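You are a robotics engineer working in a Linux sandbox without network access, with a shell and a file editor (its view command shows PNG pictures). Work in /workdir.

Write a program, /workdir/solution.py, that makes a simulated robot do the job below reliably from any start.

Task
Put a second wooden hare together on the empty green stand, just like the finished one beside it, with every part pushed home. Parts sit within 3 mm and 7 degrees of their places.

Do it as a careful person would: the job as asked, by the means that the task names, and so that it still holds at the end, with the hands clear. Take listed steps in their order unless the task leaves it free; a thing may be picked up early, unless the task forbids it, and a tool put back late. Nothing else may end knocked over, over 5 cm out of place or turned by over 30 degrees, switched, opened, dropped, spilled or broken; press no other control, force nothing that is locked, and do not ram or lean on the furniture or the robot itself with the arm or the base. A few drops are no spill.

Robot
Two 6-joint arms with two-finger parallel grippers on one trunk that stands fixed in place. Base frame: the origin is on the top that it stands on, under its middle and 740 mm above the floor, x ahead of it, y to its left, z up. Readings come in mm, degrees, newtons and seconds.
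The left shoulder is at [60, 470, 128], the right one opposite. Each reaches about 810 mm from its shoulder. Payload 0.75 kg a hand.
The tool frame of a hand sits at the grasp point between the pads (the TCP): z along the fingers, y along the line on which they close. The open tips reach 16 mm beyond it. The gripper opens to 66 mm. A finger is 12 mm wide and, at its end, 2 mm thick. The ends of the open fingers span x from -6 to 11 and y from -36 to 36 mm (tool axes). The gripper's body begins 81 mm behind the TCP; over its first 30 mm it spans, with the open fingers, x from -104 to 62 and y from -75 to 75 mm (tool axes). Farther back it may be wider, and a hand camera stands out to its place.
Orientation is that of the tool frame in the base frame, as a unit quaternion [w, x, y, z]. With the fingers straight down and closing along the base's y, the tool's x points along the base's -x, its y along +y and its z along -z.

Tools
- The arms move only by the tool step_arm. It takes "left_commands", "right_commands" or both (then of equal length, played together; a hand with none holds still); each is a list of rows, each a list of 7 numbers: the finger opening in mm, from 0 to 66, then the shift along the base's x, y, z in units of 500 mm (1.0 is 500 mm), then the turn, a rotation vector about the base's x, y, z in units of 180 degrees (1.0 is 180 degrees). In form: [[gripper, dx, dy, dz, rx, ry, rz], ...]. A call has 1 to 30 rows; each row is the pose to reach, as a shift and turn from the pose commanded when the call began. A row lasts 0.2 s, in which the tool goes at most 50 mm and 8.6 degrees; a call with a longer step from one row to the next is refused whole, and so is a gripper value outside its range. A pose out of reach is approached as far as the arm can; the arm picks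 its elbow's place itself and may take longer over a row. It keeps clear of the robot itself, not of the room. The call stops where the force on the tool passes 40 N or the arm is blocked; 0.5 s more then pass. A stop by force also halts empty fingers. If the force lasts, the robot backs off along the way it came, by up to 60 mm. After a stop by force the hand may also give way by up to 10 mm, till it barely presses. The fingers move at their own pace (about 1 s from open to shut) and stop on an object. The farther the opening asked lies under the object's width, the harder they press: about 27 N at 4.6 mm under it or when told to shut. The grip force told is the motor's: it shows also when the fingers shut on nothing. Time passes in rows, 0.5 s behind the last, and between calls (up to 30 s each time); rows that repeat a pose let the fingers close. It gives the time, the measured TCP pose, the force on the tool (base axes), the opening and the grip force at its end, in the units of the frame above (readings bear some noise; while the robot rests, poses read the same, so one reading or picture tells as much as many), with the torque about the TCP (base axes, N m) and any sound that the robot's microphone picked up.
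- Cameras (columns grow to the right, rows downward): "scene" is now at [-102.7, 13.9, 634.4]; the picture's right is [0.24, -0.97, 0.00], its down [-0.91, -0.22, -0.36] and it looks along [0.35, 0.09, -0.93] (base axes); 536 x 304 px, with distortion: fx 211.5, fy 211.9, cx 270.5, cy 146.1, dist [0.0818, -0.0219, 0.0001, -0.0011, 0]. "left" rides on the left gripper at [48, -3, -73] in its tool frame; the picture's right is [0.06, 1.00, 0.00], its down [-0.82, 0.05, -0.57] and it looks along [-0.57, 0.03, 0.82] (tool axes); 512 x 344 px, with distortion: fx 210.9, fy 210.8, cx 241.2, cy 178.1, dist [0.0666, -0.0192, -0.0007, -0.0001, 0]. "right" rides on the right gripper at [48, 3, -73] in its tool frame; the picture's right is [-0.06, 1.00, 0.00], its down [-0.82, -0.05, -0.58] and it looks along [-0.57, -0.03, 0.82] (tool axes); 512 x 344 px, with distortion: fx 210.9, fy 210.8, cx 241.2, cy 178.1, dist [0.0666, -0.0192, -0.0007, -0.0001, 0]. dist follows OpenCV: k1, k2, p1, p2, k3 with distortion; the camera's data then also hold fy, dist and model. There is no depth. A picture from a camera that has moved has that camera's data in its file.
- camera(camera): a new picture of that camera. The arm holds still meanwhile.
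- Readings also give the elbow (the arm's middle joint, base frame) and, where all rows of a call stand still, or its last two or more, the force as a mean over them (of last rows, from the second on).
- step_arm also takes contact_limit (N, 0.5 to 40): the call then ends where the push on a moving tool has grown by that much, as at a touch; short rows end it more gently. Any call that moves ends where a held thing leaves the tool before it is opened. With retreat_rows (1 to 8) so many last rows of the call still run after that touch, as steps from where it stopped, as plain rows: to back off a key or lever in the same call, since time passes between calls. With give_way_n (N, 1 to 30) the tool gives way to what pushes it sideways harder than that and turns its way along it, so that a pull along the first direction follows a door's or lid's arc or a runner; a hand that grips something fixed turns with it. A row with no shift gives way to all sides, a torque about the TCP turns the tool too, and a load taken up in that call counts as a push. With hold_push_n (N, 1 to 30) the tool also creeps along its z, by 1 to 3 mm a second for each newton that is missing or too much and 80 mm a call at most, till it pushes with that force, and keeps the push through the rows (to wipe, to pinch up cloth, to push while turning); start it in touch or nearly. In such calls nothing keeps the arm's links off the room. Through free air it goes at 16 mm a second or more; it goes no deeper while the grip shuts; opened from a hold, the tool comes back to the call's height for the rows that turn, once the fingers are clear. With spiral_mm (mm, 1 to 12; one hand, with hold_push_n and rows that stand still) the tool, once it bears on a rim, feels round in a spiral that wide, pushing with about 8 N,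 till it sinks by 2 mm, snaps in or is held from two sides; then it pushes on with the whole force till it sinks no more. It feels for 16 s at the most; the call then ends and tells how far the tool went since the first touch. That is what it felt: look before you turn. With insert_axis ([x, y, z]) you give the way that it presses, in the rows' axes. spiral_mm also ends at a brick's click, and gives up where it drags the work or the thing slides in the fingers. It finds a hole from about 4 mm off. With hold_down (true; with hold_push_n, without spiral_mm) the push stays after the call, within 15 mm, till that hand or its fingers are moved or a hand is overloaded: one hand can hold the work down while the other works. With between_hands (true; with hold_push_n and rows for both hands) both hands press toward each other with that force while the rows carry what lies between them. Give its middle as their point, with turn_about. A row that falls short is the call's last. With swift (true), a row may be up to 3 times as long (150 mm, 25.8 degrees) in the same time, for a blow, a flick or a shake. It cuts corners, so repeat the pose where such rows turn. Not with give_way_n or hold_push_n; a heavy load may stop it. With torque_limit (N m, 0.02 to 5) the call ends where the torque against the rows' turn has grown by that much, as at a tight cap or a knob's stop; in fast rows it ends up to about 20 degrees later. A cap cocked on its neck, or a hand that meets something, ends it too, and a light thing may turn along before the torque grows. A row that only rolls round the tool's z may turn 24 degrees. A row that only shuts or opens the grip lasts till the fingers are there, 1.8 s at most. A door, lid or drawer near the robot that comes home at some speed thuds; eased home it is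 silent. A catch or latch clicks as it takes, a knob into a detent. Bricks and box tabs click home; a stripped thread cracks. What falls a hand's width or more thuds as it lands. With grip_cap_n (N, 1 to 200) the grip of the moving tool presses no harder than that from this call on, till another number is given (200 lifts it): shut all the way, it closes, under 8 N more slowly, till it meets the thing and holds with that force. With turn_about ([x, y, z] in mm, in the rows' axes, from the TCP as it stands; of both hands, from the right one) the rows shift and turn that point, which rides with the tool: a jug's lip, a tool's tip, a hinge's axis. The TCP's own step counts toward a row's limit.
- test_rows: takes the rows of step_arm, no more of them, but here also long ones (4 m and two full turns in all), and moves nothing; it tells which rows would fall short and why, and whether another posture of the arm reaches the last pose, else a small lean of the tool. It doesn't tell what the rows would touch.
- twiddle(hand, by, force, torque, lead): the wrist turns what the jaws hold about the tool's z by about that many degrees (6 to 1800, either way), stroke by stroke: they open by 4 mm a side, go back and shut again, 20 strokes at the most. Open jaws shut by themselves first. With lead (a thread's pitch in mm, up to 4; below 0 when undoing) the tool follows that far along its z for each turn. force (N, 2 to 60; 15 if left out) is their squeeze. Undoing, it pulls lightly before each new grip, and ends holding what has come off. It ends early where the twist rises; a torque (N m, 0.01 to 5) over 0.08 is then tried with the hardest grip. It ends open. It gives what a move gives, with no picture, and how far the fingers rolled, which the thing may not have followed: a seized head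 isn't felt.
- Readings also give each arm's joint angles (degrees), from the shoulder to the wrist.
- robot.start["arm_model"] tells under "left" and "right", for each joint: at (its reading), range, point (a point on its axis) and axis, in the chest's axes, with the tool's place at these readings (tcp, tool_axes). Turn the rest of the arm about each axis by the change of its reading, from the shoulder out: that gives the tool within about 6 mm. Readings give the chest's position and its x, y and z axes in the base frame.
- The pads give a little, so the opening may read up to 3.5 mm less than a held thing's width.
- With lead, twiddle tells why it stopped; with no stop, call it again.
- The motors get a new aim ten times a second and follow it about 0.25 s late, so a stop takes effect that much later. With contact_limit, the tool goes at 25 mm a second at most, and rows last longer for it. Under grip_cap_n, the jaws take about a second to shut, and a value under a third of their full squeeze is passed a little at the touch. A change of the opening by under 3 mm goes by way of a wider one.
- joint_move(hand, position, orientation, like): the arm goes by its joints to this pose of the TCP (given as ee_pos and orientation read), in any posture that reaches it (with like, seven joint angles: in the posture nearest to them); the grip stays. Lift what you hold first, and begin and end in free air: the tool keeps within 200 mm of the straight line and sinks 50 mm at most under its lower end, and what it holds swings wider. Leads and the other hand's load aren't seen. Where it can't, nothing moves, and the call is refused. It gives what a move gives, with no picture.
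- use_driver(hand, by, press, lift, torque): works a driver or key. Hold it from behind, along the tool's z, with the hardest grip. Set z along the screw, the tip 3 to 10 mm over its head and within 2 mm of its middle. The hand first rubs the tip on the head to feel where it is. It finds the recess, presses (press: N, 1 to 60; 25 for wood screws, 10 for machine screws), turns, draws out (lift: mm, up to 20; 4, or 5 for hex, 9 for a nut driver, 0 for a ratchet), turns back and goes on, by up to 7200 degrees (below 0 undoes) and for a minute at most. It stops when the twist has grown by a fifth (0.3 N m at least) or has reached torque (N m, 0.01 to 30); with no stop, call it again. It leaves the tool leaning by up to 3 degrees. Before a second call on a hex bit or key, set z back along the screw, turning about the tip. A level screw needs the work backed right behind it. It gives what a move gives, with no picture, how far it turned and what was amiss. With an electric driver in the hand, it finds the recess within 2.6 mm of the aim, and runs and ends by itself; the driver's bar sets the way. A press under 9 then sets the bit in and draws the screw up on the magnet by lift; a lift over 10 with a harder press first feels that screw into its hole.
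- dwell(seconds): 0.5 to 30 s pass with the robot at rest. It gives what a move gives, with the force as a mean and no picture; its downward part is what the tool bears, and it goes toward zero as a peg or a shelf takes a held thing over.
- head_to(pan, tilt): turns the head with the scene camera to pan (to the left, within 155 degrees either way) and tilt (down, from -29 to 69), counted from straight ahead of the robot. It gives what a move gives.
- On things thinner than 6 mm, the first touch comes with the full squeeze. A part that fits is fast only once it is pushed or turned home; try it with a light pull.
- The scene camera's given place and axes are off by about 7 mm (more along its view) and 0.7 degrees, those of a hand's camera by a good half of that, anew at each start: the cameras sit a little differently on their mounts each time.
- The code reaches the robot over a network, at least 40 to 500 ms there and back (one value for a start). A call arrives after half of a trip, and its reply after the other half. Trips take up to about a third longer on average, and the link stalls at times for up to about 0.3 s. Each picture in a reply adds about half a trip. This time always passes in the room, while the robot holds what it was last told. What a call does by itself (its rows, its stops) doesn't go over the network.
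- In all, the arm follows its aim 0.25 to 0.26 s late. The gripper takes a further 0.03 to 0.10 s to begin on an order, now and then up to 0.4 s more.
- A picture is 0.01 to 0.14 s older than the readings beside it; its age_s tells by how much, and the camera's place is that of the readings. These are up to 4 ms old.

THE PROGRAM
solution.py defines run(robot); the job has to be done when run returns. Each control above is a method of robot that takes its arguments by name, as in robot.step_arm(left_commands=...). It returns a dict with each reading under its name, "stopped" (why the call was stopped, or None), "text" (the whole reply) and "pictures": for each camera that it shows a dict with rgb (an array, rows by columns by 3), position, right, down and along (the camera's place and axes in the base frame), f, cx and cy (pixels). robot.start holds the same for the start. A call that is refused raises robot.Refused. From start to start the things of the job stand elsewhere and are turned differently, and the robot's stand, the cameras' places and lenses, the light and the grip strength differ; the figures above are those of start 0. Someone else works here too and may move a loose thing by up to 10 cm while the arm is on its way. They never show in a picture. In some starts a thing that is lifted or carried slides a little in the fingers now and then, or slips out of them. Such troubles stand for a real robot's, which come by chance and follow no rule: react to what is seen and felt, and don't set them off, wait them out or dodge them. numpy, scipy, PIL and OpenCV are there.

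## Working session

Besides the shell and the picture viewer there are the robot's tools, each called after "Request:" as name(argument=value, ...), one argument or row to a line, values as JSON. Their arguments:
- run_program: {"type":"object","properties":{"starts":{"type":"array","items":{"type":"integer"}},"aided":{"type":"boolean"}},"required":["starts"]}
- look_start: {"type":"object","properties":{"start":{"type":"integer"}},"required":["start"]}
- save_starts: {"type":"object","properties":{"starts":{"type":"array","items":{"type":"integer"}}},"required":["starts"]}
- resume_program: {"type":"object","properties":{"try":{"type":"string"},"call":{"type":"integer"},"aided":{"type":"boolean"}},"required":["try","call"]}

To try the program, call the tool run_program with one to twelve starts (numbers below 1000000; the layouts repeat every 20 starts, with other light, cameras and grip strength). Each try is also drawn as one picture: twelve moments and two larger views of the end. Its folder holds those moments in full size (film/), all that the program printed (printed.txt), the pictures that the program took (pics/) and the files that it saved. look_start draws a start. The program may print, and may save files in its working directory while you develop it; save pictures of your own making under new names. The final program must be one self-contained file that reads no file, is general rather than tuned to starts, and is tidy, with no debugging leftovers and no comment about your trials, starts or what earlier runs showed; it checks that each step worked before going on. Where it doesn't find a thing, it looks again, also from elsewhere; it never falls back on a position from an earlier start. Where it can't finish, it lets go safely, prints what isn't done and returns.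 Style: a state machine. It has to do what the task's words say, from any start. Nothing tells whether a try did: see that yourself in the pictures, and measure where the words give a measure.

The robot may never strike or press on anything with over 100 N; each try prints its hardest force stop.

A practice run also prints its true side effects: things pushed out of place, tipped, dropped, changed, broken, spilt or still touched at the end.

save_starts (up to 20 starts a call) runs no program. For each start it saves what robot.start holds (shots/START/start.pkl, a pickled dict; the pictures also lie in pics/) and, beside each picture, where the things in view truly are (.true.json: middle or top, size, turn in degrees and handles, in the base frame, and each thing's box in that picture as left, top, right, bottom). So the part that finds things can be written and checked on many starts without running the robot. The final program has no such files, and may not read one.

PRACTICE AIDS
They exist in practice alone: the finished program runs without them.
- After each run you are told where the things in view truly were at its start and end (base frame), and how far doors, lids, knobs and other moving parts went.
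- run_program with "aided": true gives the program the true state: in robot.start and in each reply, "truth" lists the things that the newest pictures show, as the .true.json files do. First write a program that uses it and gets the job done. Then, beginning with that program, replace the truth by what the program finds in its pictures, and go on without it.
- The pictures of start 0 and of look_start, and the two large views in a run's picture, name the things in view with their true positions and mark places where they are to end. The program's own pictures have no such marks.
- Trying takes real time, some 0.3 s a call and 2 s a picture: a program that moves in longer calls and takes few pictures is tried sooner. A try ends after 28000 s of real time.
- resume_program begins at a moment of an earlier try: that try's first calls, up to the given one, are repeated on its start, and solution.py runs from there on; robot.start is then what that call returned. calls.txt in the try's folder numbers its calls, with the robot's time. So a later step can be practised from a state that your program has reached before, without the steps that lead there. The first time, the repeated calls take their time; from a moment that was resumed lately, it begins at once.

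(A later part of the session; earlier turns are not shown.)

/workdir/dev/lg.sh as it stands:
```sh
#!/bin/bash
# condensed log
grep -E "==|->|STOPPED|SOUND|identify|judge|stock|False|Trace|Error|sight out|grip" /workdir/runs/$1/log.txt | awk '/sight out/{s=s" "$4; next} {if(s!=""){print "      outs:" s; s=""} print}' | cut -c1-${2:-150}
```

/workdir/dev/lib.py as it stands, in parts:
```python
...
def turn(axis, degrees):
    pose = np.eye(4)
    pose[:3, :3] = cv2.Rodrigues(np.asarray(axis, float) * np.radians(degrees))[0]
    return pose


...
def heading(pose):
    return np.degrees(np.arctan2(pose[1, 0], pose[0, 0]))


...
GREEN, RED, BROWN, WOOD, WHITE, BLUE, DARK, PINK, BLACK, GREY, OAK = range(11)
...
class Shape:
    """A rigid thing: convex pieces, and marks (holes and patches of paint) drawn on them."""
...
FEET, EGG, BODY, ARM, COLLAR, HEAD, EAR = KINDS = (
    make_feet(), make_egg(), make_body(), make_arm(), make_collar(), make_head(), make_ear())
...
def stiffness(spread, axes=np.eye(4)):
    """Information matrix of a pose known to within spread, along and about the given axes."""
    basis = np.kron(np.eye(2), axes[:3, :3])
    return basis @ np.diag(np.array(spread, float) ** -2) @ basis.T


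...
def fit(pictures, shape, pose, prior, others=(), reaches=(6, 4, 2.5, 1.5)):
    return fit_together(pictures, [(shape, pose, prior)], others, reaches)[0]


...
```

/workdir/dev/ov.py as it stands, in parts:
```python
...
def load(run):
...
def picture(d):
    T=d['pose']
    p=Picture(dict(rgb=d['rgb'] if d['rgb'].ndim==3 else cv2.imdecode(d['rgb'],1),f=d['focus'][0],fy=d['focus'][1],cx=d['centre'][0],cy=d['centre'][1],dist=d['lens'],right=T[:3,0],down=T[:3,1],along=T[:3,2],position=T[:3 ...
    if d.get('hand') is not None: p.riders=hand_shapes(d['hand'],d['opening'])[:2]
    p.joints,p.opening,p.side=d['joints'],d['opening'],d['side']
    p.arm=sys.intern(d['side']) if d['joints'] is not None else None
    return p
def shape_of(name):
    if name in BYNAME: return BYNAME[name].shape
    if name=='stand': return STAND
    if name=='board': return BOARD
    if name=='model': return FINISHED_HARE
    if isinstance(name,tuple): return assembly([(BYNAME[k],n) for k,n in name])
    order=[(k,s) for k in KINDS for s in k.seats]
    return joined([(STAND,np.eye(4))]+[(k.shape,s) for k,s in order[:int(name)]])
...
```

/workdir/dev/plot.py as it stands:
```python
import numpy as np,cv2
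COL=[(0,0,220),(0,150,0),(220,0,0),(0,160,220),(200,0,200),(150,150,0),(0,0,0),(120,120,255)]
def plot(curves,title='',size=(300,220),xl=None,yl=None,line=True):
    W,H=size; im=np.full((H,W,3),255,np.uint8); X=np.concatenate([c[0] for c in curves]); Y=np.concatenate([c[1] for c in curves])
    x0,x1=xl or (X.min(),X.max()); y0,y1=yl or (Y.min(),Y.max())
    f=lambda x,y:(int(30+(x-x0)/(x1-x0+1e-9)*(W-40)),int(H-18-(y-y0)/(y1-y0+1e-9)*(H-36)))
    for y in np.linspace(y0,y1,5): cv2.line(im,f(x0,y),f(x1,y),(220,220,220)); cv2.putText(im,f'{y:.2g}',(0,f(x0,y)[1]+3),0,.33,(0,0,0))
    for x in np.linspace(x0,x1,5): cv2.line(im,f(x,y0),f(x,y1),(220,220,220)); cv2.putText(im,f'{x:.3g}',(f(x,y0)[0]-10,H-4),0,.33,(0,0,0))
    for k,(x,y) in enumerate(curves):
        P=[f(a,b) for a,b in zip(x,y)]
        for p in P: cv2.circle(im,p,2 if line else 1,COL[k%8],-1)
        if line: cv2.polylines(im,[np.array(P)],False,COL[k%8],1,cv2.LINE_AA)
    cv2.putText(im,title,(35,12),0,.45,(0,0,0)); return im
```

```bash
cd /workdir; for r in runs/016_*; do echo $r; grep "^\[.*== " $r/log.txt | tail -1; tail -1 $r/log.txt; ls $r/pics | wc -l; done; dev/lg.sh 016_start9 140 | sed -n 1,120p
```

```text
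runs/016_start14
[1551] == finish t=2714 cpu=518 
[1552] cpu 518.535500165
1000
runs/016_start15
[986] == finish t=1272 cpu=201 
[987] cpu 201.207630503
608
runs/016_start7
[1165] == finish t=1723 cpu=375 
[1166] cpu 375.426830487
718
runs/016_start9
[1441] == finish t=1864 cpu=318 
[1442] cpu 317.786839561
912
[0] == survey t=0 cpu=0 
[45]    identify ear at [197. 179.  40.] [196.5 177.8  19.4] h-1.1 t0.5 0.60/135 pic[20, 21] 0.8s
[50]    identify ear at [197. 127.  40.] [196.4 126.   19.4] h0.5 t0.9 0.52/98 pic[22, 23] 0.7s
[55]    identify egg at [ 96. 116.  12.] [ 96.9 113.5  11.2] h78.8 t0.8 0.37/323 pic[24, 25] 1.5s
[60]    identify collar at [320.  52.  18.] [326.3  53.2   9.7] h77.5 t0.5 0.64/156 pic[26, 27] 0.8s
[67]    identify body at [ 140. -216.   12.] [ 114.  -244.2   27.7] h-28.1 t91.7 0.10/354 pic[28, 29] 3.5s
[67]    identify arm at [ 140. -216.   12.] [ 130.4 -189.3   18.9] h-123.2 t65.5 0.18/129 pic[28, 29] 1.2s
[67]    identify head at [ 140. -216.   12.] [ 142.9 -208.3    5.6] h-46.0 t19.8 0.56/262 pic[28, 29] 2.8s
[71]    identify body at [400.   0.  12.] [382.7  -7.4  -0.3] h-171.7 t0.2 0.56/398 pic[30, 31] 2.7s
[71]    identify arm at [400.   0.  12.] [391.3 -24.   29.7] h-158.8 t5.1 0.22/136 pic[30, 31] 0.8s
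[76]    identify arm at [ 308. -268.   18.] [ 307.2 -269.    35.7] h42.2 t0.2 0.55/127 pic[32, 33] 1.2s
[80]    identify feet at [ 200. -120.   18.] [ 192.7 -131.2    5.1] h9.5 t0.5 0.44/259 pic[34, 35] 0.7s
[85]    identify arm at [264. 116.  18.] [257.2 112.6  36.8] h-40.8 t0.3 0.56/144 pic[36, 37] 0.9s
[85] == choose t=210 cpu=67 
[88]   stock pic 38 lost [] missing []
[88]   -> feet [ 192.7 -131.2    5.1] h9.5 t0.5 right w 42 open 60 cost 0.0 0.7 z [ 0.01  0.   -1.  ]
[88] == pick t=216 cpu=67 feet
[90]    loose False [ 6.76 -3.85  0.52 -0.01 -0.04 -0.03] 0.06/230 pic[39]
[90] == choose t=220 cpu=68 
[93]   stock pic 40 lost [] missing ['feet']
[97]    identify feet at [ 304. -184.   18.] [ 271.9 -178.4    5.7] h9.3 t0.4 0.49/295 pic[41, 42] 1.1s
[97]   -> feet [ 271.9 -178.4    5.7] h9.3 t0.4 right w 42 open 60 cost 0.0 0.0 z [ 0.01  0.   -1.  ]
[97] == pick t=233 cpu=70 feet
[107]    grip 0.0 -> 41.0
[115] == carry t=256 cpu=71 feet
[115]   -> (0, 0) False
[115] == line_up t=256 cpu=71 feet
      outs: 42.72 29.61 28.69 25.39 26.09 21.37
[129] == push_home t=267 cpu=72 feet
      outs: 0.97 1.09 1.03
[149]    grip 57.0 -> 56.8
[150] == check t=285 cpu=73 feet
[155]    judge feet 0 [ 0.04  0.04  0.41 -0.15  0.3  -0.07] 0.59/263 pic[55, 56] 0.1s
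[155] == choose t=296 cpu=74 
[158]   stock pic 57 lost [] missing []
[158]   -> egg [ 96.9 113.5  11.2] h78.8 t0.8 left w 26 open 44 cost 0.0 0.0 z [-0.37  0.32 -0.87]
[158] == pick t=301 cpu=75 egg
[167]    grip 0.0 -> 23.8
[172] == carry t=318 cpu=77 egg
[172]   -> (0, 90) False
[172] == line_up t=318 cpu=77 egg
      outs: 24.16 16.10 14.20 11.81 11.28 10.56 9.88 20.01 13.57 11.56 9.97 19.61 14.10 11.58 10.76 17.94 12.04 11.78 10.89 21.68 13.92 10.6
[307] == recover t=430 cpu=88 egg
[312] == carry t=435 cpu=88 egg
[312]   -> None [106.4 -81.1  10. ] h-150.0 t0.0
[312] == set_down t=435 cpu=93 egg
[321] == let_go t=454 cpu=94 egg
[323]    grip 39.8 -> 39.8
[325] == choose t=457 cpu=94 
[329]   stock pic 104 lost [] missing []
[329]   -> egg [107.1 -81.8  11.3] h-149.8 t1.3 right w 26 open 44 cost 0.0 0.0 z [-0.5  -0.02 -0.86]
[329] == pick t=465 cpu=95 egg
[336]    grip 0.0 -> 24.0
[341] == carry t=480 cpu=96 egg
[341]   -> (0, 90) False
[341] == line_up t=480 cpu=96 egg
[344]    held False [0. 0. 0. 0. 0. 0.] 0.20/306 pic108 w24.0 0.5s
[344] == recover t=489 cpu=97 egg
[351] == carry t=496 cpu=97 egg
[351]   -> None [106.5  78.9  10. ] h-150.0 t0.0
[351] == set_down t=496 cpu=105 egg
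[358] == let_go t=513 cpu=105 egg
[360]    grip 40.0 -> 40.0
[362] == choose t=517 cpu=105 
[365]   stock pic 111 lost [] missing []
[365]   -> egg [108.   80.6  10.6] h-149.7 t1.4 right w 26 open 44 cost 0.0 0.0 z [-0.46  0.13 -0.88]
[365] == pick t=523 cpu=107 egg
[373]    grip 0.0 -> 23.8
[378] == carry t=538 cpu=108 egg
[378]   -> (0, 180) False
[378] == line_up t=538 cpu=108 egg
      outs: 28.37 18.84 13.29 10.04 10.28 9.61 21.62 14.39 11.45 10.99 10.40 10.09 20.81 13.38 11.93 11.14 17.22 13.17 11.80 11.39 11.10 21.
[503] == recover t=640 cpu=122 egg
[508] == carry t=644 cpu=122 egg
[508]   -> None [106.4 -81.1  10. ] h-150.0 t0.0
[508] == set_down t=644 cpu=130 egg
[517] == let_go t=661 cpu=130 egg
[519]    grip 39.8 -> 39.8
[521] == choose t=665 cpu=130 
[524]   stock pic 158 lost [] missing []
[524]   -> egg [106.9 -81.1  10.7] h-149.6 t1.1 left w 26 open 44 cost 0.0 0.0 z [-0.47 -0.12 -0.87]
[524] == pick t=672 cpu=132 egg
[533]    grip 0.0 -> 23.2
[537] == carry t=687 cpu=133 egg
[537]   -> (0, 0) False
[537] == line_up t=687 cpu=133 egg
      outs: 33.02 20.89 14.62 11.99 11.00 19.91 13.34 10.91 10.37 10.29 18.15 13.14 11.18 11.08 11.16 11.17 18.85 13.15 11.08 11.37 10.37 19
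[665] == recover t=803 cpu=158 egg
[669] == carry t=806 cpu=159 egg
[669]   -> None [ 196.4 -121.2   16. ] h-30.0 t0.0
[669] == set_down t=806 cpu=170 egg
[675] == let_go t=825 cpu=171 egg
[677]    grip 39.2 -> 39.2
[679] == choose t=829 cpu=171 
[682]   stock pic 207 lost [] missing []
[682]   -> egg [ 197.3 -121.4   17.1] h-28.9 t0.8 right w 26 open 44 cost 0.0 0.0 z [-0.48 -0.15 -0.86]
[682] == pick t=834 cpu=172 egg
[693]    grip 0.0 -> 24.2
[698] == carry t=853 cpu=173 egg
[698]   -> (0, 180) False
[698] == line_up t=853 cpu=173 egg
      outs: 18.94 10.94 11.00 10.95 10.17 10.98 5.13
[713] == push_home t=868 cpu=176 egg
      outs: -0.24
[720]    grip 31.2 -> 31.2
[721] == check t=878 cpu=177 egg
[726]    judge egg 0 [-0.11  0.85 -0.58  0.13  0.    1.38] 0.37/312 pic[219, 220] 0.2s
[726] == choose t=887 cpu=178 
[729]   stock pic 221 lost [] missing []
[729]   -> body [382.7  -7.4  -0.3] h-171.7 t0.2 left w 44 open 62 cost 0.0 0.0 z [ 0.25  0.04 -0.97]
[729] == pick t=892 cpu=178 body
[734]    grip 0.0 -> 43.2
[741] == carry t=906 cpu=179 body
[741]   -> (0, 0) False
[741] == line_up t=906 cpu=179 body
      outs: 34.08 15.82 15.90 15.95 14.71 11.73
[753] == push_home t=920 cpu=182 body
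      outs: -0.57
[762]    grip 59.2 -> 59.2
[763] == check t=930 cpu=182 body
```

```bash
cd /workdir/dev; export OMP_NUM_THREADS=1; cat eg1.py; python ov.py 3 016_start9 61 61b 63 108 108b 215; grep -n "pic6[0-4] \|pic108\|pic215" ../runs/016_start9/log.txt | head
```

```text
from ov import *
ims=[]
def tyaw(d):
    t=[t for t in d['truth'] if t['name']=='peg egg']; return (t[0]['yaw']+45)%90-45 if t else np.nan
for run in ('016_start7','016_start9','016_start14','016_start15'):
    D=load(run); F=[f for f in D['fits'] if f['name']=='egg' and f['tag'] in('held','loose')]; last=-9; n=0
    hare={f['pics'][-1]:f for f in D['fits'] if f['tag']=='hare'}
    for f in F:
        i=f['pics'][-1]; n=n+1 if i==last+1 else 0; last=i
        if n not in (1,2,3,4): continue
        d=D['pics'][i]; p=picture(d); others=[(shape_of(hare[i]['name']),hare[i]['pose'])] if i in hare else []
        R=[fit([p],EGG.shape,f['pose']@turn(Z,a),stiffness((1,1,1,2,2,10)),others,(3,2,1.5,1.5)) for a in range(0,90,15)]
        r=max(R,key=evidence); e=lambda T:(heading(T)-tyaw(d)+45)%90-45
        print(run,i,f['tag'],'hare' if i in hare else '    ',f'true {tyaw(d):4.0f} was {e(f["pose"]):6.1f} now {e(r.pose):6.1f}',np.round([e(r.pose) for r in R]),np.round([evidence(r)-evidence(R[0]) for r in R],1))
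90:[172]    held True [  0.05  -0.07  -0.47 -37.77  -1.87 -64.33] 0.56/297 pic60 w23.8 0.7s
94:[175]    held True [ 0.15 -0.04 -0.13 -0.    0.27 -0.09] 0.54/299 pic61 w23.8 0.1s
97:[177]    held True [ 0.03 -0.04  0.09  0.09  0.33 -0.04] 0.52/295 pic62 w23.8 0.1s
101:[179]    held True [ 0.05  0.05 -0.11 -0.11  0.02  0.14] 0.53/297 pic63 w23.8 0.1s
105:[182]    held True [ 0.05 -0.03 -0.26  0.1  -0.28 -0.16] 0.54/299 pic64 w23.8 0.0s
264:[344]    held False [0. 0. 0. 0. 0. 0.] 0.20/306 pic108 w24.0 0.5s
648:[707]    held True [ 0.1   0.   -0.   -0.05  0.41 -0.07] 0.41/312 pic215 w24.2 0.1s
```

View /workdir/v/a.png

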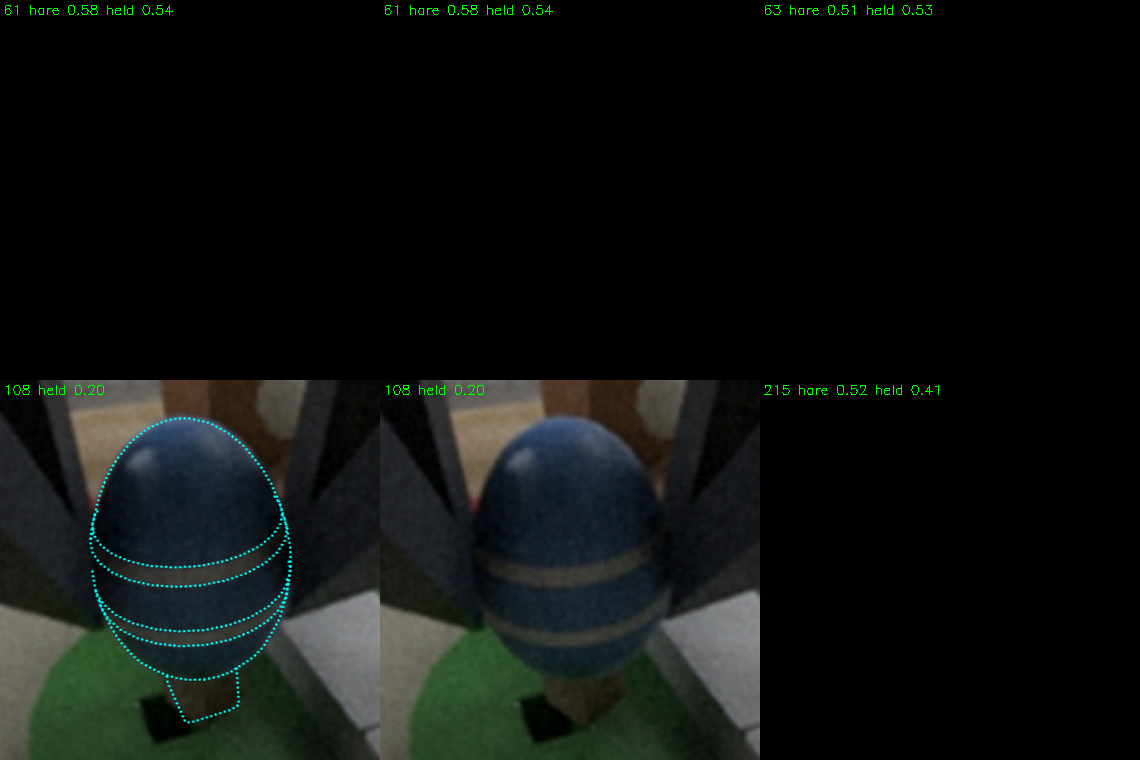

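```bash
cd /workdir/dev; export OMP_NUM_THREADS=1; cat > eg2.py <<'E'
from ov import *
PEG=Shape([(EGG.shape.points[EGG.shape.pieces[-1].corners],WOOD)]); SHELL=Shape([(EGG.shape.points[p.corners],p.paint) for p in EGG.shape.pieces[:-1]])
def tyaw(d):
    t=[t for t in d['truth'] if t['name']=='peg egg']; return (t[0]['yaw']+45)%90-45 if t else np.nan
E=[]
for run in ('016_start7','016_start9','016_start14','016_start15'):
    D=load(run); F=[f for f in D['fits'] if f['name']=='egg' and f['tag'] in('held',)]; last=-9; n=0
    hare={f['pics'][-1]:f for f in D['fits'] if f['tag']=='hare'}
    for f in F:
        i=f['pics'][-1]; n=n+1 if i==last+1 else 0; last=i
        if n not in (1,2,3) or i not in hare: continue
        d=D['pics'][i]; p=picture(d); others=[(shape_of(hare[i]['name']),hare[i]['pose']),(SHELL,f['pose'])]
        R=[fit([p],PEG,f['pose']@turn(Z,a),stiffness((.3,.3,.3,.3,.3,15)),others,(3,2,1.5,1.5)) for a in range(0,90,10)]
        r=max(R,key=evidence); e=lambda T:(heading(T)-tyaw(d)+45)%90-45
        E.append(e(r.pose))
        print(run[4:],i,f'true {tyaw(d):4.0f} was {e(f["pose"]):6.1f} now {e(r.pose):6.1f} {r.score:.2f}/{r.count} sd {np.linalg.inv(r.information)[5,5]**.5:.1f}',np.round([e(r.pose) for r in R]).astype(int))
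print(np.percentile(np.abs(E),[50,75,90]))
E
python eg2.py
```

```text
start7 56 true    7 was   -7.5 now   -6.2 0.38/24 sd 4.5 [ -6   3  10  15  36  41 -45 -28  -8]
start7 57 true    8 was   -7.8 now    1.3 0.69/24 sd 4.2 [  1   4  11  16  20  35 -41 -17  -7]
start7 58 true    8 was   -7.8 now   -1.3 0.68/24 sd 3.7 [ -3  -1   3  16  31  35 -35 -28  -4]
start7 106 true    0 was    0.3 now   -0.4 0.53/22 sd 3.5 [  0   0   1  26  45 -42 -35  -3  -1]
start7 107 true    1 was   -0.4 now   -1.3 0.66/22 sd 2.9 [ -2  -1   5  31  38 -40 -24 -13  -3]
start7 108 true    1 was   -0.5 now   -1.1 0.66/22 sd 2.9 [ -2  -1  -1  27  43 -37 -33 -20  -2]
start9 61 true   10 was  -10.6 now   -4.9 0.47/23 sd 5.1 [ -8  -5  10  17  25  38  40 -31 -11]
start9 62 true   10 was  -10.5 now    1.0 0.58/24 sd 4.0 [ -9  -3   1  14  24  36  45 -32 -12]
start9 63 true   10 was  -11.1 now   -0.1 0.61/24 sd 3.9 [ -5  -2   0  11  21  38 -44 -33 -10]
start9 115 true   -4 was    3.4 now   -2.0 0.56/25 sd 3.9 [ -1   3  15  29  44 -37 -29  -3  -2]
start9 116 true   -3 was    2.5 now   -3.1 0.59/25 sd 3.5 [ -1   1  19  38 -45 -37 -29  -3  -2]
start9 117 true   -3 was    2.8 now   -1.0 0.58/25 sd 3.7 [  0   3  14  33 -42 -39 -29  -4  -1]
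start9 162 true   13 was  -14.0 now   -0.4 0.47/24 sd 3.8 [-10   0   1  10  18  38 -40 -33 -22]
start9 163 true   12 was  -13.1 now    1.9 0.52/24 sd 3.4 [-12   2   3   4  28  42 -41 -35 -21]
start9 164 true   13 was  -13.7 now    0.4 0.47/24 sd 3.2 [-13   0   1   2  24  36  42 -33 -23]
start9 211 true    1 was    1.3 now   -1.4 0.73/24 sd 2.7 [  0   1   1  41  43 -44 -18 -16  -1]
start9 212 true    2 was    0.9 now    2.3 0.31/24 sd 3.9 [  2   3  15  37  41 -44 -29 -17   1]
start9 213 true    2 was    0.7 now    0.6 0.32/24 sd 4.3 [ -1   1  20  38  41 -40 -27 -22  -2]
start14 56 true   -6 was    4.8 now   -1.7 0.55/21 sd 4.1 [  2   7  14  30 -44 -35  -6  -3  -2]
start14 57 true   -6 was    4.8 now    4.8 0.60/21 sd 3.1 [  5   6  17  29 -44 -33 -25   3   4]
start14 58 true   -5 was    4.3 now   -0.2 0.37/21 sd 5.0 [  2  12  26  30  44 -36 -25 -10   0]
start14 104 true   -7 was    5.2 now    0.0 0.43/26 sd 3.5 [  0   2  21  33 -43 -39 -22  -2  -1]
start14 105 true   -8 was    4.9 now   -1.6 0.73/25 sd 2.6 [ -1   0  29  39  40 -39 -25  -2  -2]
start14 106 true   -8 was    4.4 now   -2.5 0.70/25 sd 2.5 [ -2  -1  25  38  40 -36 -22  -3  -3]
start15 54 true    8 was   -6.9 now    0.1 0.69/23 sd 3.2 [ -1  -1   0  18  35  40 -33 -29  -2]
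start15 55 true    8 was   -7.0 now   -0.1 0.74/23 sd 3.2 [ -1   0   1  21  35  45 -34 -29  -2]
start15 56 true    8 was   -7.4 now    0.7 0.73/22 sd 3.0 [ -1  -1   0   1  34  38 -35 -28  -2]
start15 109 true   14 was  -11.9 now   -4.6 0.52/21 sd 4.1 [ -9  -7  -5  19  27  33  44 -32 -11]
start15 110 true   14 was  -11.6 now   -6.7 0.64/21 sd 3.9 [ -9  -7  -4  18  28  37 -40 -26 -10]
start15 111 true   14 was  -11.7 now   -6.2 0.60/21 sd 3.4 [ -7  -6  13  19  24  36 -41 -33  -9]
start15 155 true   -2 was    3.4 now    3.7 0.43/23 sd 5.1 [  4   6  16  33  44 -41 -26 -10   2]
start15 156 true   -2 was    3.8 now    0.7 0.67/23 sd 3.6 [  2   3  24  32  36 -35 -27  -1   1]
start15 157 true   -2 was    3.8 now    0.8 0.66/23 sd 3.6 [  2   3  23  31  36 -35 -24  -1   1]
[1.35 2.5  4.87]
```

```bash
cd /workdir; dev/lg.sh 016_start14 130 | awk -F'[][]' '$2>560' | grep -v "stock\|grip \|outs" | head -120; grep -h Setback runs/016_*/printed.txt | sort | uniq -c
```

```text
[564]   -> arm [335.4  61.3  12.7] h-0.2 t66.9 left w 17 open 35 cost 0.2 0.5 z [ 0.01  0.37 -0.93]
[564] == pick t=711 cpu=128 arm
[576] == carry t=724 cpu=129 arm
[576]   -> (0, 0) False
[576] == line_up t=724 cpu=129 arm
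[589]    held False [0. 0. 0. 0. 0. 0.] 0.21/82 pic185 w16.5 0.3s
[589] == recover t=740 cpu=133 arm
[594] == carry t=745 cpu=133 arm
[594]   -> None [342.8  -7.8  12.4] h120.0 t65.8
[594] == set_down t=745 cpu=133 arm
[597]    held False [0. 0. 0. 0. 0. 0.] 0.08/59 pic186 w16.5 0.2s
[601] == let_go t=759 cpu=135 arm
[605]    loose False [ 1.79  3.12  0.09 -0.43  0.06  1.38] 0.18/69 pic[187]
[605] == choose t=764 cpu=135 
[619]    identify arm at [128. 264.  18.] [158.1 244.6  18.6] h18.9 t64.7 0.11/73 pic[191, 192] 1.0s
[619]   inspect False
[622]    STOPPED stopped in row 12 (left hand): the force on the tool passed its limit at 46 N (the readings are from after the st
[630]    identify arm at [168. 284.  18.] [185.  282.8  37.4] h80.0 t4.8 0.17/76 pic[193, 194] 1.1s
[630]   inspect False
[658]    identify arm at [152. 276.  18.] [158.3 236.7  19.2] h-22.0 t64.7 0.14/38 pic[204, 205] 1.3s
[658]   inspect False
[664]    identify arm at [180. 464.  12.] [179.3 459.4  12.8] h161.1 t63.9 0.06/110 pic[206, 207] 0.6s
[664]   inspect False
[670]    identify arm at [376.  12.  12.] [359.5   4.9   9.8] h-106.7 t87.2 0.37/138 pic[208, 209] 0.9s
[670] == choose t=917 cpu=154 
[673] == choose t=923 cpu=155 
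[675] == choose t=926 cpu=156 
[677] == choose t=928 cpu=157 
[679] == choose t=930 cpu=158 
[681]   -> collar [ 246.5 -270.4    9.6] h86.4 t0.2 right w 30 open 48 cost 0.0 0.0 z [ 0.  0. -1.]
[681] == pick t=933 cpu=158 collar
[697] == carry t=949 cpu=159 collar
[697]   -> (0, 0) False
[697] == line_up t=949 cpu=159 collar
[744] == push_home t=991 cpu=165 collar
[756] == check t=1004 cpu=166 collar
[761]    judge collar 0 [0.15 0.24 0.47 0.46 0.02 0.63] 0.57/167 pic[235, 236] 0.3s
[761] == choose t=1014 cpu=167 
[764]   -> head [ 176.7 -241.6    5.8] h-168.0 t0.2 right w 46 open 64 cost 0.0 0.0 z [ 0.26  0.05 -0.97]
[764] == pick t=1021 cpu=168 head
[778] == carry t=1035 cpu=168 head
[778]   -> (0, 0) False
[778] == line_up t=1035 cpu=168 head
[786] == push_home t=1044 cpu=171 head
[795] == check t=1054 cpu=172 head
[800]    judge head 0 [-0.15 -0.18  0.26  0.1   0.17  0.25] 0.65/269 pic[247, 248] 0.3s
[800] == choose t=1063 cpu=173 
[803]   -> ear [157.6 129.8  18.3] h-0.8 t0.0 right w 6 open 24 cost 0.2 0.1 z [ 0.01  0.5  -0.87]
[803] == pick t=1068 cpu=174 ear
[814] == carry t=1082 cpu=175 ear
[814]   -> (0, 0) False
[814] == line_up t=1082 cpu=175 ear
[831] == push_home t=1098 cpu=178 ear
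[838] == check t=1105 cpu=179 ear
[843]    judge ear 0 [ 1.12  0.6  -0.19 -0.45  1.45  0.56] 0.08/85 pic[261, 262] 1.0s
[843] == choose t=1114 cpu=181 
[851]    identify ear at [157. 130.  40.] [151.6 124.7   9. ] h-80.0 t90.0 0.00/0 pic[264, 265] 0.7s
[851]   inspect False
[855]    identify ear at [140. 268.  18.] [176.1 280.2   9. ] h-100.0 t90.0 0.00/0 pic[266, 267] 0.8s
[855]   inspect False
[860]    identify ear at [220. 348.  12.] [207.6 346.5   3.5] h33.2 t92.0 0.05/117 pic[268, 269] 0.9s
[860]   inspect False
[860]   -> ear [155.7  77.6  18.1] h-0.8 t0.0 right w 6 open 24 cost 0.0 0.0 z [ 0.    0.26 -0.97]
[860] == pick t=1154 cpu=188 ear
[873] == carry t=1174 cpu=189 ear
[873]   -> (1, 0) False
[873] == line_up t=1174 cpu=189 ear
[960] == push_home t=1253 cpu=208 ear
[966] == check t=1260 cpu=208 ear
[971]    judge ear 1 [ 0.04  0.11  0.17  0.37 -0.17 -0.48] 0.72/88 pic[303, 304] 0.3s
[971] == choose t=1271 cpu=210 
[979]    identify ear at [157. 130.  40.] [145.2 136.4   9.9] h130.2 t91.9 0.17/32 pic[306, 307] 1.2s
[979]   inspect False
[983]    identify ear at [156.  78.  40.] [147.7 116.5   8.6] h-114.7 t87.6 0.18/62 pic[308, 309] 1.2s
[983]   inspect False
[988]    identify ear at [140. 268.  18.] [178.6 285.2   9. ] h-100.0 t90.0 0.00/0 pic[310, 311] 1.1s
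[988]   inspect False
[993]    identify ear at [224. 348.  12.] [202.3 307.9   7.6] h11.5 t88.1 0.07/139 pic[312, 313] 1.1s
[993]   inspect False
[1023]    identify ear at [157. 130.  40.] [149.7  97.2   8.5] h110.8 t85.8 0.15/51 pic[323, 324] 1.2s
[1023]   inspect False
[1028]    identify ear at [156.  78.  40.] [160.8  70.8   9.1] h29.8 t90.0 0.11/38 pic[325, 326] 0.7s
[1028]   inspect False
[1033]    identify ear at [152. 280.  18.] [163.4 228.8   9. ] h80.0 t90.0 0.00/0 pic[327, 328] 0.8s
[1033]   inspect False
[1039]    identify ear at [184. 480.  12.] [179.6 451.4   2.7] h-5.2 t90.0 0.08/139 pic[329, 330] 0.7s
[1039]   inspect False
[1044]    identify ear at [164. 412.  12.] [157.8 406.    3.4] h-89.9 t91.7 0.07/143 pic[331, 332] 0.7s
[1044]   inspect False
[1050]    identify ear at [136. -24.  18.] [138.2 -17.8   9.3] h159.9 t89.8 0.62/214 pic[333, 334] 1.0s
[1050]   -> ear [138.2 -17.8   9.3] h159.9 t89.8 right w 12.5 open 30.5 cost 9.0 1.6 z [ 0.15  0.47 -0.87]
[1050] == pick t=1464 cpu=241 ear
[1061] == recover t=1482 cpu=242 ear
[1062] == choose t=1484 cpu=242 
[1070]    identify ear at [157. 130.  40.] [149.8 125.8   7.9] h-94.8 t87.8 0.16/54 pic[338, 339] 0.7s
[1070]   inspect False
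[1074]    identify ear at [156.  78.  40.] [151.1  73.8   9. ] h169.7 t90.2 0.06/68 pic[340, 341] 0.7s
[1074]   inspect False
[1079]    identify ear at [140. 268.  18.] [177.1 285.2   9. ] h-100.0 t90.0 0.00/0 pic[342, 343] 0.9s
[1079]   inspect False
[1084]    identify ear at [224. 348.  12.] [208.6 307.    9.3] h-118.3 t90.9 0.06/145 pic[344, 345] 1.0s
[1084]   inspect False
[1114]    identify ear at [157. 130.  40.] [151.6 131.2   9. ] h-80.0 t90.0 0.00/0 pic[355, 356] 0.8s
[1114]   inspect False
[1119]    identify ear at [156.  78.  40.] [151.5  76.4   8.9] h-178.9 t90.3 0.06/61 pic[357, 358] 0.7s
[1119]   inspect False
[1124]    identify ear at [152. 276.  18.] [169.1 226.3   9. ] h100.0 t90.0 0.00/0 pic[359, 360] 0.7s
[1124]   inspect False
[1129]    identify ear at [164. 300.  12.] [159.3 245.3   8.5] h25.9 t89.7 0.20/53 pic[361, 362] 1.1s
[1129]   inspect False
[1133]    STOPPED stopped in row 3 (left hand): the arm was blocked; the commanded pose is now the measured one
[1135]    identify ear at [184. 480.  12.] [180.8 455.1   2.8] h-13.6 t90.2 0.08/151 pic[363, 364] 0.7s
[1135]   inspect False
[1139]    STOPPED stopped in row 15 (left hand): the force on the tool passed its limit at 48 N (the readings are from after the s
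[1142]    identify ear at [164. 412.  12.] [160.5 401.2   3.9] h38.2 t93.0 0.07/127 pic[365, 366] 0.6s
[1142]   inspect False
[1149]    identify ear at [140.  -8.  18.] [145.4  -3.2   9.4] h161.0 t89.9 0.63/217 pic[367, 368] 1.0s
[1149]   -> ear [145.4  -3.2   9.4] h161.0 t89.9 right w 12.5 open 30.5 cost 9.0 1.7 z [ 0.15  0.47 -0.87]
[1149] == pick t=1686 cpu=272 ear
[1160] == recover t=1708 cpu=273 ear
      1 Setback: lost sight of the arm
      1 Setback: lost sight of the ear
      1 Setback: lost sight of the egg
      4 Setback: no clear way
      1 Setback: stopped in row 8 (right hand): the force on the tool passed its limit at 47 N (the readings are from after the stop); the commanded pose is now the measured one
      2 Setback: the arm did not come up
      1 Setback: the arm fell short
      1 Setback: the body slipped out of the fingers
      7 Setback: the egg would not enter its seat
      4 Setback: the grip missed the ear
```

```bash
cd /workdir/dev; cat sim.py pl1.py x4.py jm2.py | cut -c1-220
```

```text
from lib import *
import pickle,json,time
np.set_printoptions(suppress=True,linewidth=200,precision=2)
class FakeRobot:
    def __init__(s,n): s.start=pickle.load(open(f'/workdir/shots/{n}/start.pkl','rb'))
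def truth(n):
    T={}
    for c in ('scene','left','right'):
        for t in json.load(open(f'/workdir/shots/{n}/pics/000_{c}.true.json'))['things']: T[(t['name'],tuple(t['centre']))]=t
    return list(T.values())
NAMES={'hare feet':FEET,'hare body':BODY,'hare arm':ARM,'bow collar':COLLAR,'hare head':HEAD,'hare ear':EAR,'peg egg':EGG}
def truth_pose(t):
    k=NAMES[t['name']]
    return shift(*t['centre'])@turn(Z,t['yaw']-90)@turn(Y,t['tilt'])@shift(*-k.shape.middle)
def make_room(n):
    r=FakeRobot(n); arms=[Arm(r,'left'),Arm(r,'right')]; room=Room(arms); T=truth(n)
    for t in T:
        if t['name']=='hare stand': room.stand=shift(*t['centre'][:2])
        if t['name'] in NAMES: room.loose.append(Part(NAMES[t["name"]],truth_pose(t),np.eye(6)))
    room.board=shift(5)@room.stand; room.model=shift(0,262)@room.stand
    for a in arms: a.joints=a.joints_for(shift(330,-a.sign*400,260)@DOWN)
    return room
from sim import *
import sys
def spots_of(room,part):
    spots=[]; things=room.things(part)+room.fixtures(); holders=carry(room.board,[p.middle for p in BOARD.pieces[1:]])
    for x,y in product((-135,-45,45,135),range(-220,221,40)):
        spot=carry(room.board,[x,y,0]); gap=min(clearance([(UNKNOWN_PART,shift(*spot))],things,60),norm(holders-spot).min()-50)
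        if spot[0]<360 and gap>10: spots.append((abs(spot[1])/4-gap,spot))
    return [s for _,s in sorted(spots,key=itemgetter(0))[:6]]
def desc(arm,hand):
    return f"{arm.side[0]} z{np.round(hand[:3,2],2)} y{np.round(hand[:3,1],2)}"
for n in map(int,sys.argv[1:]):
    room=make_room(n); print('== layout',n,room.stand[:2,3])
    for p in room.loose: p.pose=p.pose if p.kind is EAR else room.laid(p.kind.shape,p.pose)
    for kind in KINDS:
      for _ in kind.seats:
        part=sorted((p for p in room.loose if p.kind is kind),key=lambda p:p.pose[2,2])[0]
        line=f'{kind.name:6s} {np.round(part.middle)} t{angle_between(part.pose[:3,2],Z):.0f}'
        for rep in range(4):
            t=time.time(); pl=Planner(room,part,spots_of(room,part),[]); g=pl.first_grip()
            if not g: line+=' NO GRIP'; break
            arm,grasp,opening=g; part.in_hand=inverse(grasp.hand); part.width=grasp.width
            target,pose=pl.destination(arm,True); part.in_hand=None
            line+=f' | {arm.side[0]} w{grasp.width:.0f} g{grasp.cost:.1f} take{pl.taking(arm,grasp)[0]:.1f} '
            if target: line+=f'seat{pl.seating(arm,grasp)[0]:.1f} {time.time()-t:.0f}s'; break
            if pose is None: line+='NO DEST'; break
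            part.pose=pose; line+=f'-> {np.round(part.middle)} t{angle_between(pose[:3,2],Z):.0f} {time.time()-t:.0f}s'
        print(line,flush=True)
        room.loose.remove(part); room.set_fitted(room.fitted+[(kind,target[0] if target else room.free_seats(kind)[0])])
def run(robot):
    spy=Spy(robot); SPY.append(spy); room=Room([Arm(spy,'left'),Arm(spy,'right')]); rng=np.random.default_rng(1)
    try:
      for a in room.arms: room.park(a)
      for a in room.arms:
        for (x,y,z,az,lean) in ((230,20,215,90,-15),(330,-60,215,0,0),(150,-200,215,30,-30),(380,-300,215,60,30)):
            hand=shift(x,y*a.sign,z+(40 if a.sign<0 else 0))@turn(Z,az*a.sign)@turn(Y,lean)@DOWN
            j=a.joints_for(hand)
            if a.slack(j)<3: continue
            a.follow([j]); cmd=a.joints+a.lag; base=cmd.copy()
            for k in range(22):
                step=rng.choice([0,.1,.2,.4,.7,1.2],6)*np.where(rng.random(6)<.5-.25*(cmd-base),1,-1)
                d=difference(a.tool(cmd+step),a.tool(cmd)); cmd=cmd+step
                a.call([d] if k%2 else [d/3,d*2/3,d])
        room.park(a)
    except Exception: log(traceback.format_exc()); print('EXC',traceback.format_exc()[-300:])
    dump(room)
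from jm1 import *
from plot import plot
ims=[]
for s in (7,9,14,15):
    S=series(f'017_start{s}')
    for side in S:
        a,n,C,Q,R,L,F,W=S[side]; seg=np.cumsum(L>40)
        for g in np.unique(seg):
            I=np.where(seg==g)[0]
            if len(I)<15: continue
            P=[];E=[];Cc=[];S0=[]
            for j in range(6):
                c,q=C[I,j],Q[I,j]; best=(9,0,0)
                for p in np.arange(0.02,1.3,.02):
                    for o in np.mean(c-q)+np.arange(-1,1,.02):
                        e=np.sqrt(np.mean((np.clip(q[:-1],c[1:]-o-p,c[1:]-o+p)-q[1:])**2))
                        if e<best[0]: best=(e,p,o)
                E.append(best[0]);P.append(best[1]);Cc.append(best[2]); S0.append((c[0]-q[0]-best[2])/best[1]*np.sign(Q[I[0],j]-Q[I[0]-1,j]))
            a.joints=Q[I[0]]; w=a.links(a.joints)[1]
            print(s,side[0],f'reach {norm(w[:2,3]-a.shoulder[:2]):.0f} model {a.play()[1]:.2f} p',np.array(P),'rms',np.array(E),'s0',np.round(S0,1))
            if s==15:
                for j in (0,1,2,4): ims.append(plot([(np.arange(len(I)),C[I,j]-Cc[j]),(np.arange(len(I)),Q[I,j])],f'{side} q{j+1}',(480,200)))
sheet(ims,4)
```

```bash
cd /workdir; for s in 7 15 9; do echo "--- $s"; dev/lg.sh 016_start$s 130 | grep -E "\->|recover|judge|press|STOPPED" | grep -v "grip \|egg" | awk -F'[][]' '$2>300' | head -60; done
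```

```text
--- 7
[323]   -> (0, -90) False
[357]   -> body [  78.  -247.6    1. ] h-44.1 t0.2 right w 44 open 62 cost 0.0 0.0 z [ 0.19 -0.18 -0.97]
[371]   -> (0, 0) False
[372]    STOPPED stopped in row 8 (right hand): the held thing left the tool; the commanded pose is now the measured one
[372] == recover t=479 cpu=108 body
[384]   -> body [  90.7 -259.2   21.1] h83.2 t89.4 right w 54 open 66.0 cost 6.2 0.0 z [-0.69  0.08 -0.71]
[399]   -> None [377.5 -82.9   0. ] h-150.0 t0.0
[412]   -> body [373.9 -83.4   2. ] h-161.3 t1.2 right w 44 open 62 cost 0.0 0.0 z [ 0.26  0.07 -0.96]
[424]   -> (0, 0) False
[461]    judge body 0 [ 0.09  0.56  0.24  0.23 -0.6   0.26] 0.49/374 pic[144, 145] 0.2s
[464]   -> arm [ 181.9 -139.7   14.1] h-16.8 t89.6 left w 17 open 35 cost 3 2.2 z [-0.07 -0.24 -0.97]
[478]   -> None [372.1   4.7   8.8] h60.0 t90.0
[491]   -> arm [372.6   4.    9.4] h60.3 t89.5 left w 17 open 35 cost 3 0.0 z [ 0.21 -0.13 -0.97]
[502]   -> None [120.7 -74.4   8.8] h-60.0 t90.0
[515]   -> arm [121.9 -74.8  10.1] h-59.6 t89.8 left w 17 open 35 cost 3 0.0 z [-0.43 -0.25 -0.87]
[527]   -> arm [96.6  6.6  8.2] h-61.2 t90.0 right w 17 open 35 cost 3 2.2 z [-0.44 -0.24 -0.87]
[540]   -> None [371.8 -75.3   8.8] h60.0 t90.0
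[554]   -> arm [373.4 -75.3  10. ] h59.8 t90.6 left w 17 open 35 cost 3 0.0 z [ 0.44 -0.26 -0.86]
[566]   -> None [370.5 -40.7   8.8] h90.0 t90.0
[579]   -> arm [373.  -41.5   9.3] h89.6 t89.9 left w 17 open 35 cost 4 0.3 z [ 0.5  -0.01 -0.87]
[590] == recover t=829 cpu=210 arm
[594]   -> None [381.3 -82.3  30.8] h180.0 t0.0
[609]   -> arm [381.8 -84.   30.9] h-178.9 t0.7 right w 17 open 35 cost 0.0 0.0 z [-0.01  0.51 -0.86]
[620]   -> (1, 0) False
[636]    STOPPED stopped in row 8 (right hand): the force on the tool passed its limit at 47 N (the readings are from after the st
[636] == recover t=879 cpu=215 arm
[641]   -> None [103.2 -84.5  12.4] h-60.0 t65.8
[673]   -> arm [128.9 -76.5   8.6] h-76.1 t90.5 right w 17 open 35 cost 4 0.2 z [-0.49 -0.13 -0.86]
[687]   -> None [380.5 -79.3  30.8] h30.0 t0.0
[699]   -> arm [380.6 -78.4  32.7] h29.6 t1.1 left w 17 open 35 cost 0.0 0.0 z [ 0.26 -0.45 -0.86]
[711]   -> (0, 0) False
[760]    judge arm 0 [-1.48  1.64 -0.69 -2.27 -0.36  0.46] 0.41/48 pic[223, 224] 0.2s
[760] == press t=1045 cpu=246 arm
[761] == recover t=1050 cpu=246 arm
[763]   -> arm [ 214.  -112.5   36.8] h4.6 t0.3 right w 17 open 35 cost 1.2 0.0 z [ 0.03 -0.26 -0.97]
[778]   -> (1, 0) False
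[814]    judge arm 1 [-0.02  2.42 -0.39 -3.03  0.79  0.59] 0.56/75 pic[236, 237] 0.2s
[814] == press t=1109 cpu=252 arm
[815] == recover t=1114 cpu=253 arm
[817]   -> collar [ 243.4 -344.8    4.6] h-56.5 t0.4 right w 30 open 48 cost 1.9 0.8 z [ 0.01  0.   -1.  ]
[833]   -> (0, 0) False
[864]    judge collar 0 [-0.05 -0.22 -0.08  0.27 -0.54  0.03] 0.61/165 pic[250, 251] 0.3s
[864] == press t=1162 cpu=261 collar
[864] == recover t=1162 cpu=261 collar
[868]   -> head [ 238.4 -312.9    5.2] h24.4 t9.0 right w 46 open 64 cost 0.0 0.6 z [ 0.24  0.26 -0.94]
[882]   -> (0, 0) False
[938]    judge head 0 [ 3.62  2.78  8.61  0.58  0.97 -0.73] 0.12/277 pic[269, 270] 1.0s
[938] == press t=1235 cpu=272 head
[938] == recover t=1235 cpu=273 head
[1116]    judge collar 0 [ 0.25 -0.22  0.08 -0.02  0.06 -0.64] 0.31/247 pic[339, 340, 341, 342] 2.8s
[1116]    judge arm 1 [-0.19  2.5  -0.32 -2.92  0.79 -1.07] 0.59/72 pic[339, 340, 341, 342] 0.4s
[1116]    judge arm 0 [ 0.62  1.59 -0.67 -2.39  0.47  1.54] 0.59/56 pic[339, 340, 341, 342] 0.4s
[1116]    judge body 0 [-0.04  0.02 -0.22  0.35  0.01  0.25] 0.40/326 pic[339, 340, 341, 342] 0.4s
[1116]    judge feet 0 [ 0.5  -0.11  0.49  0.2   0.21 -0.13] 0.48/189 pic[339, 340, 341, 342] 0.4s
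[1116] == press t=1610 cpu=352 head
[1133]    judge arm 1 [-0.34  0.08 -0.11  0.33 -0.02  0.74] 0.59/63 pic[344, 345] 0.3s
[1133] == press t=1649 cpu=354 head
[1144]    judge arm 1 [-0.57  0.14  0.63  0.62 -0.24  1.25] 0.55/67 pic[346, 347, 348, 349] 0.4s
[1144]    judge collar 0 [-0.07 -0.13 -0.03  0.32 -0.68 -0.06] 0.30/241 pic[346, 347, 348, 349] 2.7s
[1144]    judge arm 0 [ 0.13  1.86  0.44 -1.12  0.01 -0.1 ] 0.57/80 pic[346, 347, 348, 349] 0.4s
--- 15
[307]   -> None [381.8 -65.1  10. ] h120.0 t0.0
[333]   -> (0, 180) False
[467]   -> None [380.8  14.9  10. ] h90.0 t0.0
[495]   -> (0, 180) False
[525]   -> body [ 300.6 -214.6    5.3] h120.2 t0.6 right w 44 open 62 cost 0.2 0.0 z [-0.26  0.44 -0.86]
[538]   -> (0, 0) False
[561]    judge body 0 [-0.02  0.2   0.06 -0.12 -0.03 -0.81] 0.50/356 pic[174, 175] 0.3s
[564]   -> arm [ 330.8 -153.2   36.9] h-126.2 t0.1 right w 17 open 35 cost 0.0 0.0 z [-0.41  0.29 -0.87]
[577]   -> (1, 0) False
[630]    judge arm 1 [-0.74  1.05 -0.34 -1.23 -0.28  0.42] 0.57/55 pic[195, 196] 0.2s
[634]   -> arm [159.4 314.4  36.3] h23.5 t0.1 left w 9 open 27 cost 5.8 2.1 z [ 0.59  0.26 -0.77]
[647] == recover t=779 cpu=145 arm
[651]   -> None [381.9  54.9  30.8] h-90.0 t0.0
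[664]   -> arm [383.3  50.7  32.3] h-90.3 t0.6 left w 17 open 35 cost 1.2 1.6 z [-0.27 -0.   -0.96]
[676]   -> (0, 0) False
[729]    judge arm 0 [-1.14  1.98  0.47 -1.63 -0.41 -0.57] 0.45/63 pic[220, 221] 0.2s
[729] == press t=870 cpu=157 arm
[743]    judge arm 0 [ 0.17 -0.04 -0.02  0.48 -0.27 -0.75] 0.69/45 pic[223, 224] 0.2s
[746]   -> collar [ 194.1 -249.     8.9] h-88.6 t1.1 right w 30 open 48 cost 2.2 0.0 z [-0.01 -0.27 -0.96]
[762]   -> (0, 0) False
[839]    judge collar 0 [ 1.83 -0.24 -0.29  0.37 -0.06 -1.48] 0.12/169 pic[248, 249] 1.7s
[954]    judge arm 0 [ 1.59 -0.02  1.26 -0.63  0.21 -0.12] 0.46/60 pic[292, 293, 294, 295] 0.4s
[954]    judge arm 1 [-1.74  2.09  1.3  -1.1  -0.69  1.18] 0.40/82 pic[292, 293, 294, 295] 0.5s
[954]    judge body 0 [-0.62  0.13 -0.37  0.22 -0.75 -0.12] 0.35/443 pic[292, 293, 294, 295] 2.5s
[954]    judge feet 0 [ 0.39 -0.21 -0.33 -0.01 -1.    0.01] 0.68/202 pic[292, 293, 294, 295] 0.4s
[954] == press t=1205 cpu=195 collar
[974]    judge arm 1 [-0.93 -0.08  2.35 -0.16 -0.53  0.75] 0.38/43 pic[297, 298] 0.3s
[986]    judge arm 1 [-0.82  0.16  1.17  0.25 -2.73  0.3 ] 0.49/60 pic[299, 300, 301, 302] 0.4s
[986]    judge arm 0 [0.36 0.43 1.45 0.57 1.35 1.41] 0.49/53 pic[299, 300, 301, 302] 0.4s
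[986]    judge body 0 [-0.63  0.66 -0.67  2.21 -0.38  0.75] 0.36/436 pic[299, 300, 301, 302] 0.4s
[986]    judge feet 0 [ 0.19 -0.43 -0.18  0.25 -0.54  0.45] 0.67/226 pic[299, 300, 301, 302] 0.4s
--- 9
[312]   -> None [106.4 -81.1  10. ] h-150.0 t0.0
[341]   -> (0, 90) False
[351]   -> None [106.5  78.9  10. ] h-150.0 t0.0
[378]   -> (0, 180) False
[508]   -> None [106.4 -81.1  10. ] h-150.0 t0.0
[537]   -> (0, 0) False
[669]   -> None [ 196.4 -121.2   16. ] h-30.0 t0.0
[698]   -> (0, 180) False
[729]   -> body [382.7  -7.4  -0.3] h-171.7 t0.2 left w 44 open 62 cost 0.0 0.0 z [ 0.25  0.04 -0.97]
[741]   -> (0, 0) False
[769]    judge body 0 [ 0.54 -0.   -0.13  0.12  0.94  0.49] 0.55/373 pic[232, 233] 0.2s
[772]   -> arm [257.2 112.6  36.8] h-40.8 t0.3 left w 17 open 35 cost 0.0 0.0 z [-0.32 -0.37 -0.87]
[784]   -> (0, 0) False
[857]    judge arm 0 [-0.51  5.05  0.06 -0.77 -1.01 -0.73] 0.35/64 pic[261, 262] 0.2s
[857] == press t=1027 cpu=197 arm
[876]    judge arm 0 [-0.02  0.76 -0.04 -0.71 -0.35 -2.19] 0.56/63 pic[264, 265] 0.2s
[879]   -> arm [ 307.2 -269.    35.7] h42.2 t0.2 right w 17 open 35 cost 0.0 0.0 z [ 0.34 -0.37 -0.86]
[892]   -> (1, 0) False
[977]    judge arm 1 [ 0.68  1.87  0.09 -2.45  1.31 -0.47] 0.68/45 pic[295, 296] 0.3s
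[977] == press t=1161 cpu=215 arm
[994]    judge arm 1 [-0.34  0.13  0.44  0.44 -0.75  0.53] 0.69/61 pic[298, 299] 0.3s
[997]   -> collar [326.3  53.2   9.7] h77.5 t0.5 left w 30 open 48 cost 0.0 0.5 z [-0.    0.01 -1.  ]
[1011]   -> (0, 0) False
[1044]    judge collar 0 [ 0.04  0.09  0.19  0.29 -0.4  -0.58] 0.58/168 pic[311, 312] 0.3s
[1047]   -> head [ 142.9 -208.3    5.6] h-46.0 t19.8 right w 46 open 64 cost 0.3 0.0 z [ 0.54 -0.13 -0.83]
[1061]   -> (0, 0) False
[1089]    judge head 0 [-0.12  0.02  0.1   0.    0.59  0.08] 0.66/252 pic[323, 324] 0.4s
[1092]   -> ear [196.3 126.3  19.4] h-0.0 t0.0 left w 6 open 24 cost 0.0 0.0 z [-0.   -0.26 -0.97]
[1106]   -> (0, 0) False
[1138]    judge ear 0 [ 0.06 -0.06  0.21  0.23 -0.19  0.1 ] 0.55/95 pic[337, 338] 0.3s
[1141]   -> ear [196.4 178.   19.4] h-0.0 t0.0 left w 6 open 24 cost 0.2 0.0 z [-0. -0. -1.]
[1154]   -> (1, 0) False
[1202] == recover t=1422 cpu=250 ear
[1211]   -> None False
[1416]    judge ear 0 [-0.04 -0.46  0.4   2.87 -0.22 -0.48] 0.48/260 pic[444, 445, 446, 447] 0.5s
[1416]    judge head 0 [-0.26  0.74  0.13 -1.05  0.59  0.42] 0.49/390 pic[444, 445, 446, 447] 0.5s
[1416]    judge collar 0 [ 0.14  0.42  0.08  0.44 -0.03  0.45] 0.54/120 pic[444, 445, 446, 447] 0.6s
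[1416]    judge arm 1 [-0.08  0.27  0.01 -0.15  0.08 -1.01] 0.63/56 pic[444, 445, 446, 447] 0.6s
[1416]    judge arm 0 [ 0.02  2.46  0.24 -1.14 -0.89 -1.33] 0.43/57 pic[444, 445, 446, 447] 0.6s
[1416]    judge body 0 [-0.56  0.07 -0.19 -0.87  0.66  0.58] 0.46/268 pic[444, 445, 446, 447] 0.5s
[1416]    judge feet 0 [ 0.18 -0.17  0.01  0.02 -0.54 -0.72] 0.58/201 pic[444, 445, 446, 447] 0.6s
[1416] == press t=1812 cpu=309 ear
[1431]    judge arm 0 [-1.85  1.11  0.69 -0.12  0.62 -0.31] 0.42/54 pic[449, 450] 0.4s
[1441]    judge arm 0 [-1.08  0.2   1.37  0.66  0.08  1.67] 0.40/62 pic[451, 452, 453, 454] 0.5s
[1441]    judge ear 0 [-0.3  -0.42  0.88  1.33 -1.88  4.16] 0.38/266 pic[451, 452, 453, 454] 0.4s
[1441]    judge head 0 [-0.06  0.4   0.09 -0.31 -0.04  0.34] 0.48/411 pic[451, 452, 453, 454] 0.4s
[1441]    judge collar 0 [-0.17  0.15 -0.04  0.93  0.63 -0.36] 0.51/127 pic[451, 452, 453, 454] 0.4s
[1441]    judge arm 1 [ 0.6  -0.29  1.12  1.84  0.68  0.61] 0.60/48 pic[451, 452, 453, 454] 0.4s
[1441]    judge body 0 [-0.06 -0.56 -0.26 -1.26 -0.25 -0.63] 0.48/259 pic[451, 452, 453, 454] 0.4s
[1441]    judge feet 0 [-0.07  0.05  0.18  0.58 -0.44 -0.9 ] 0.53/204 pic[451, 452, 453, 454] 0.4s
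```

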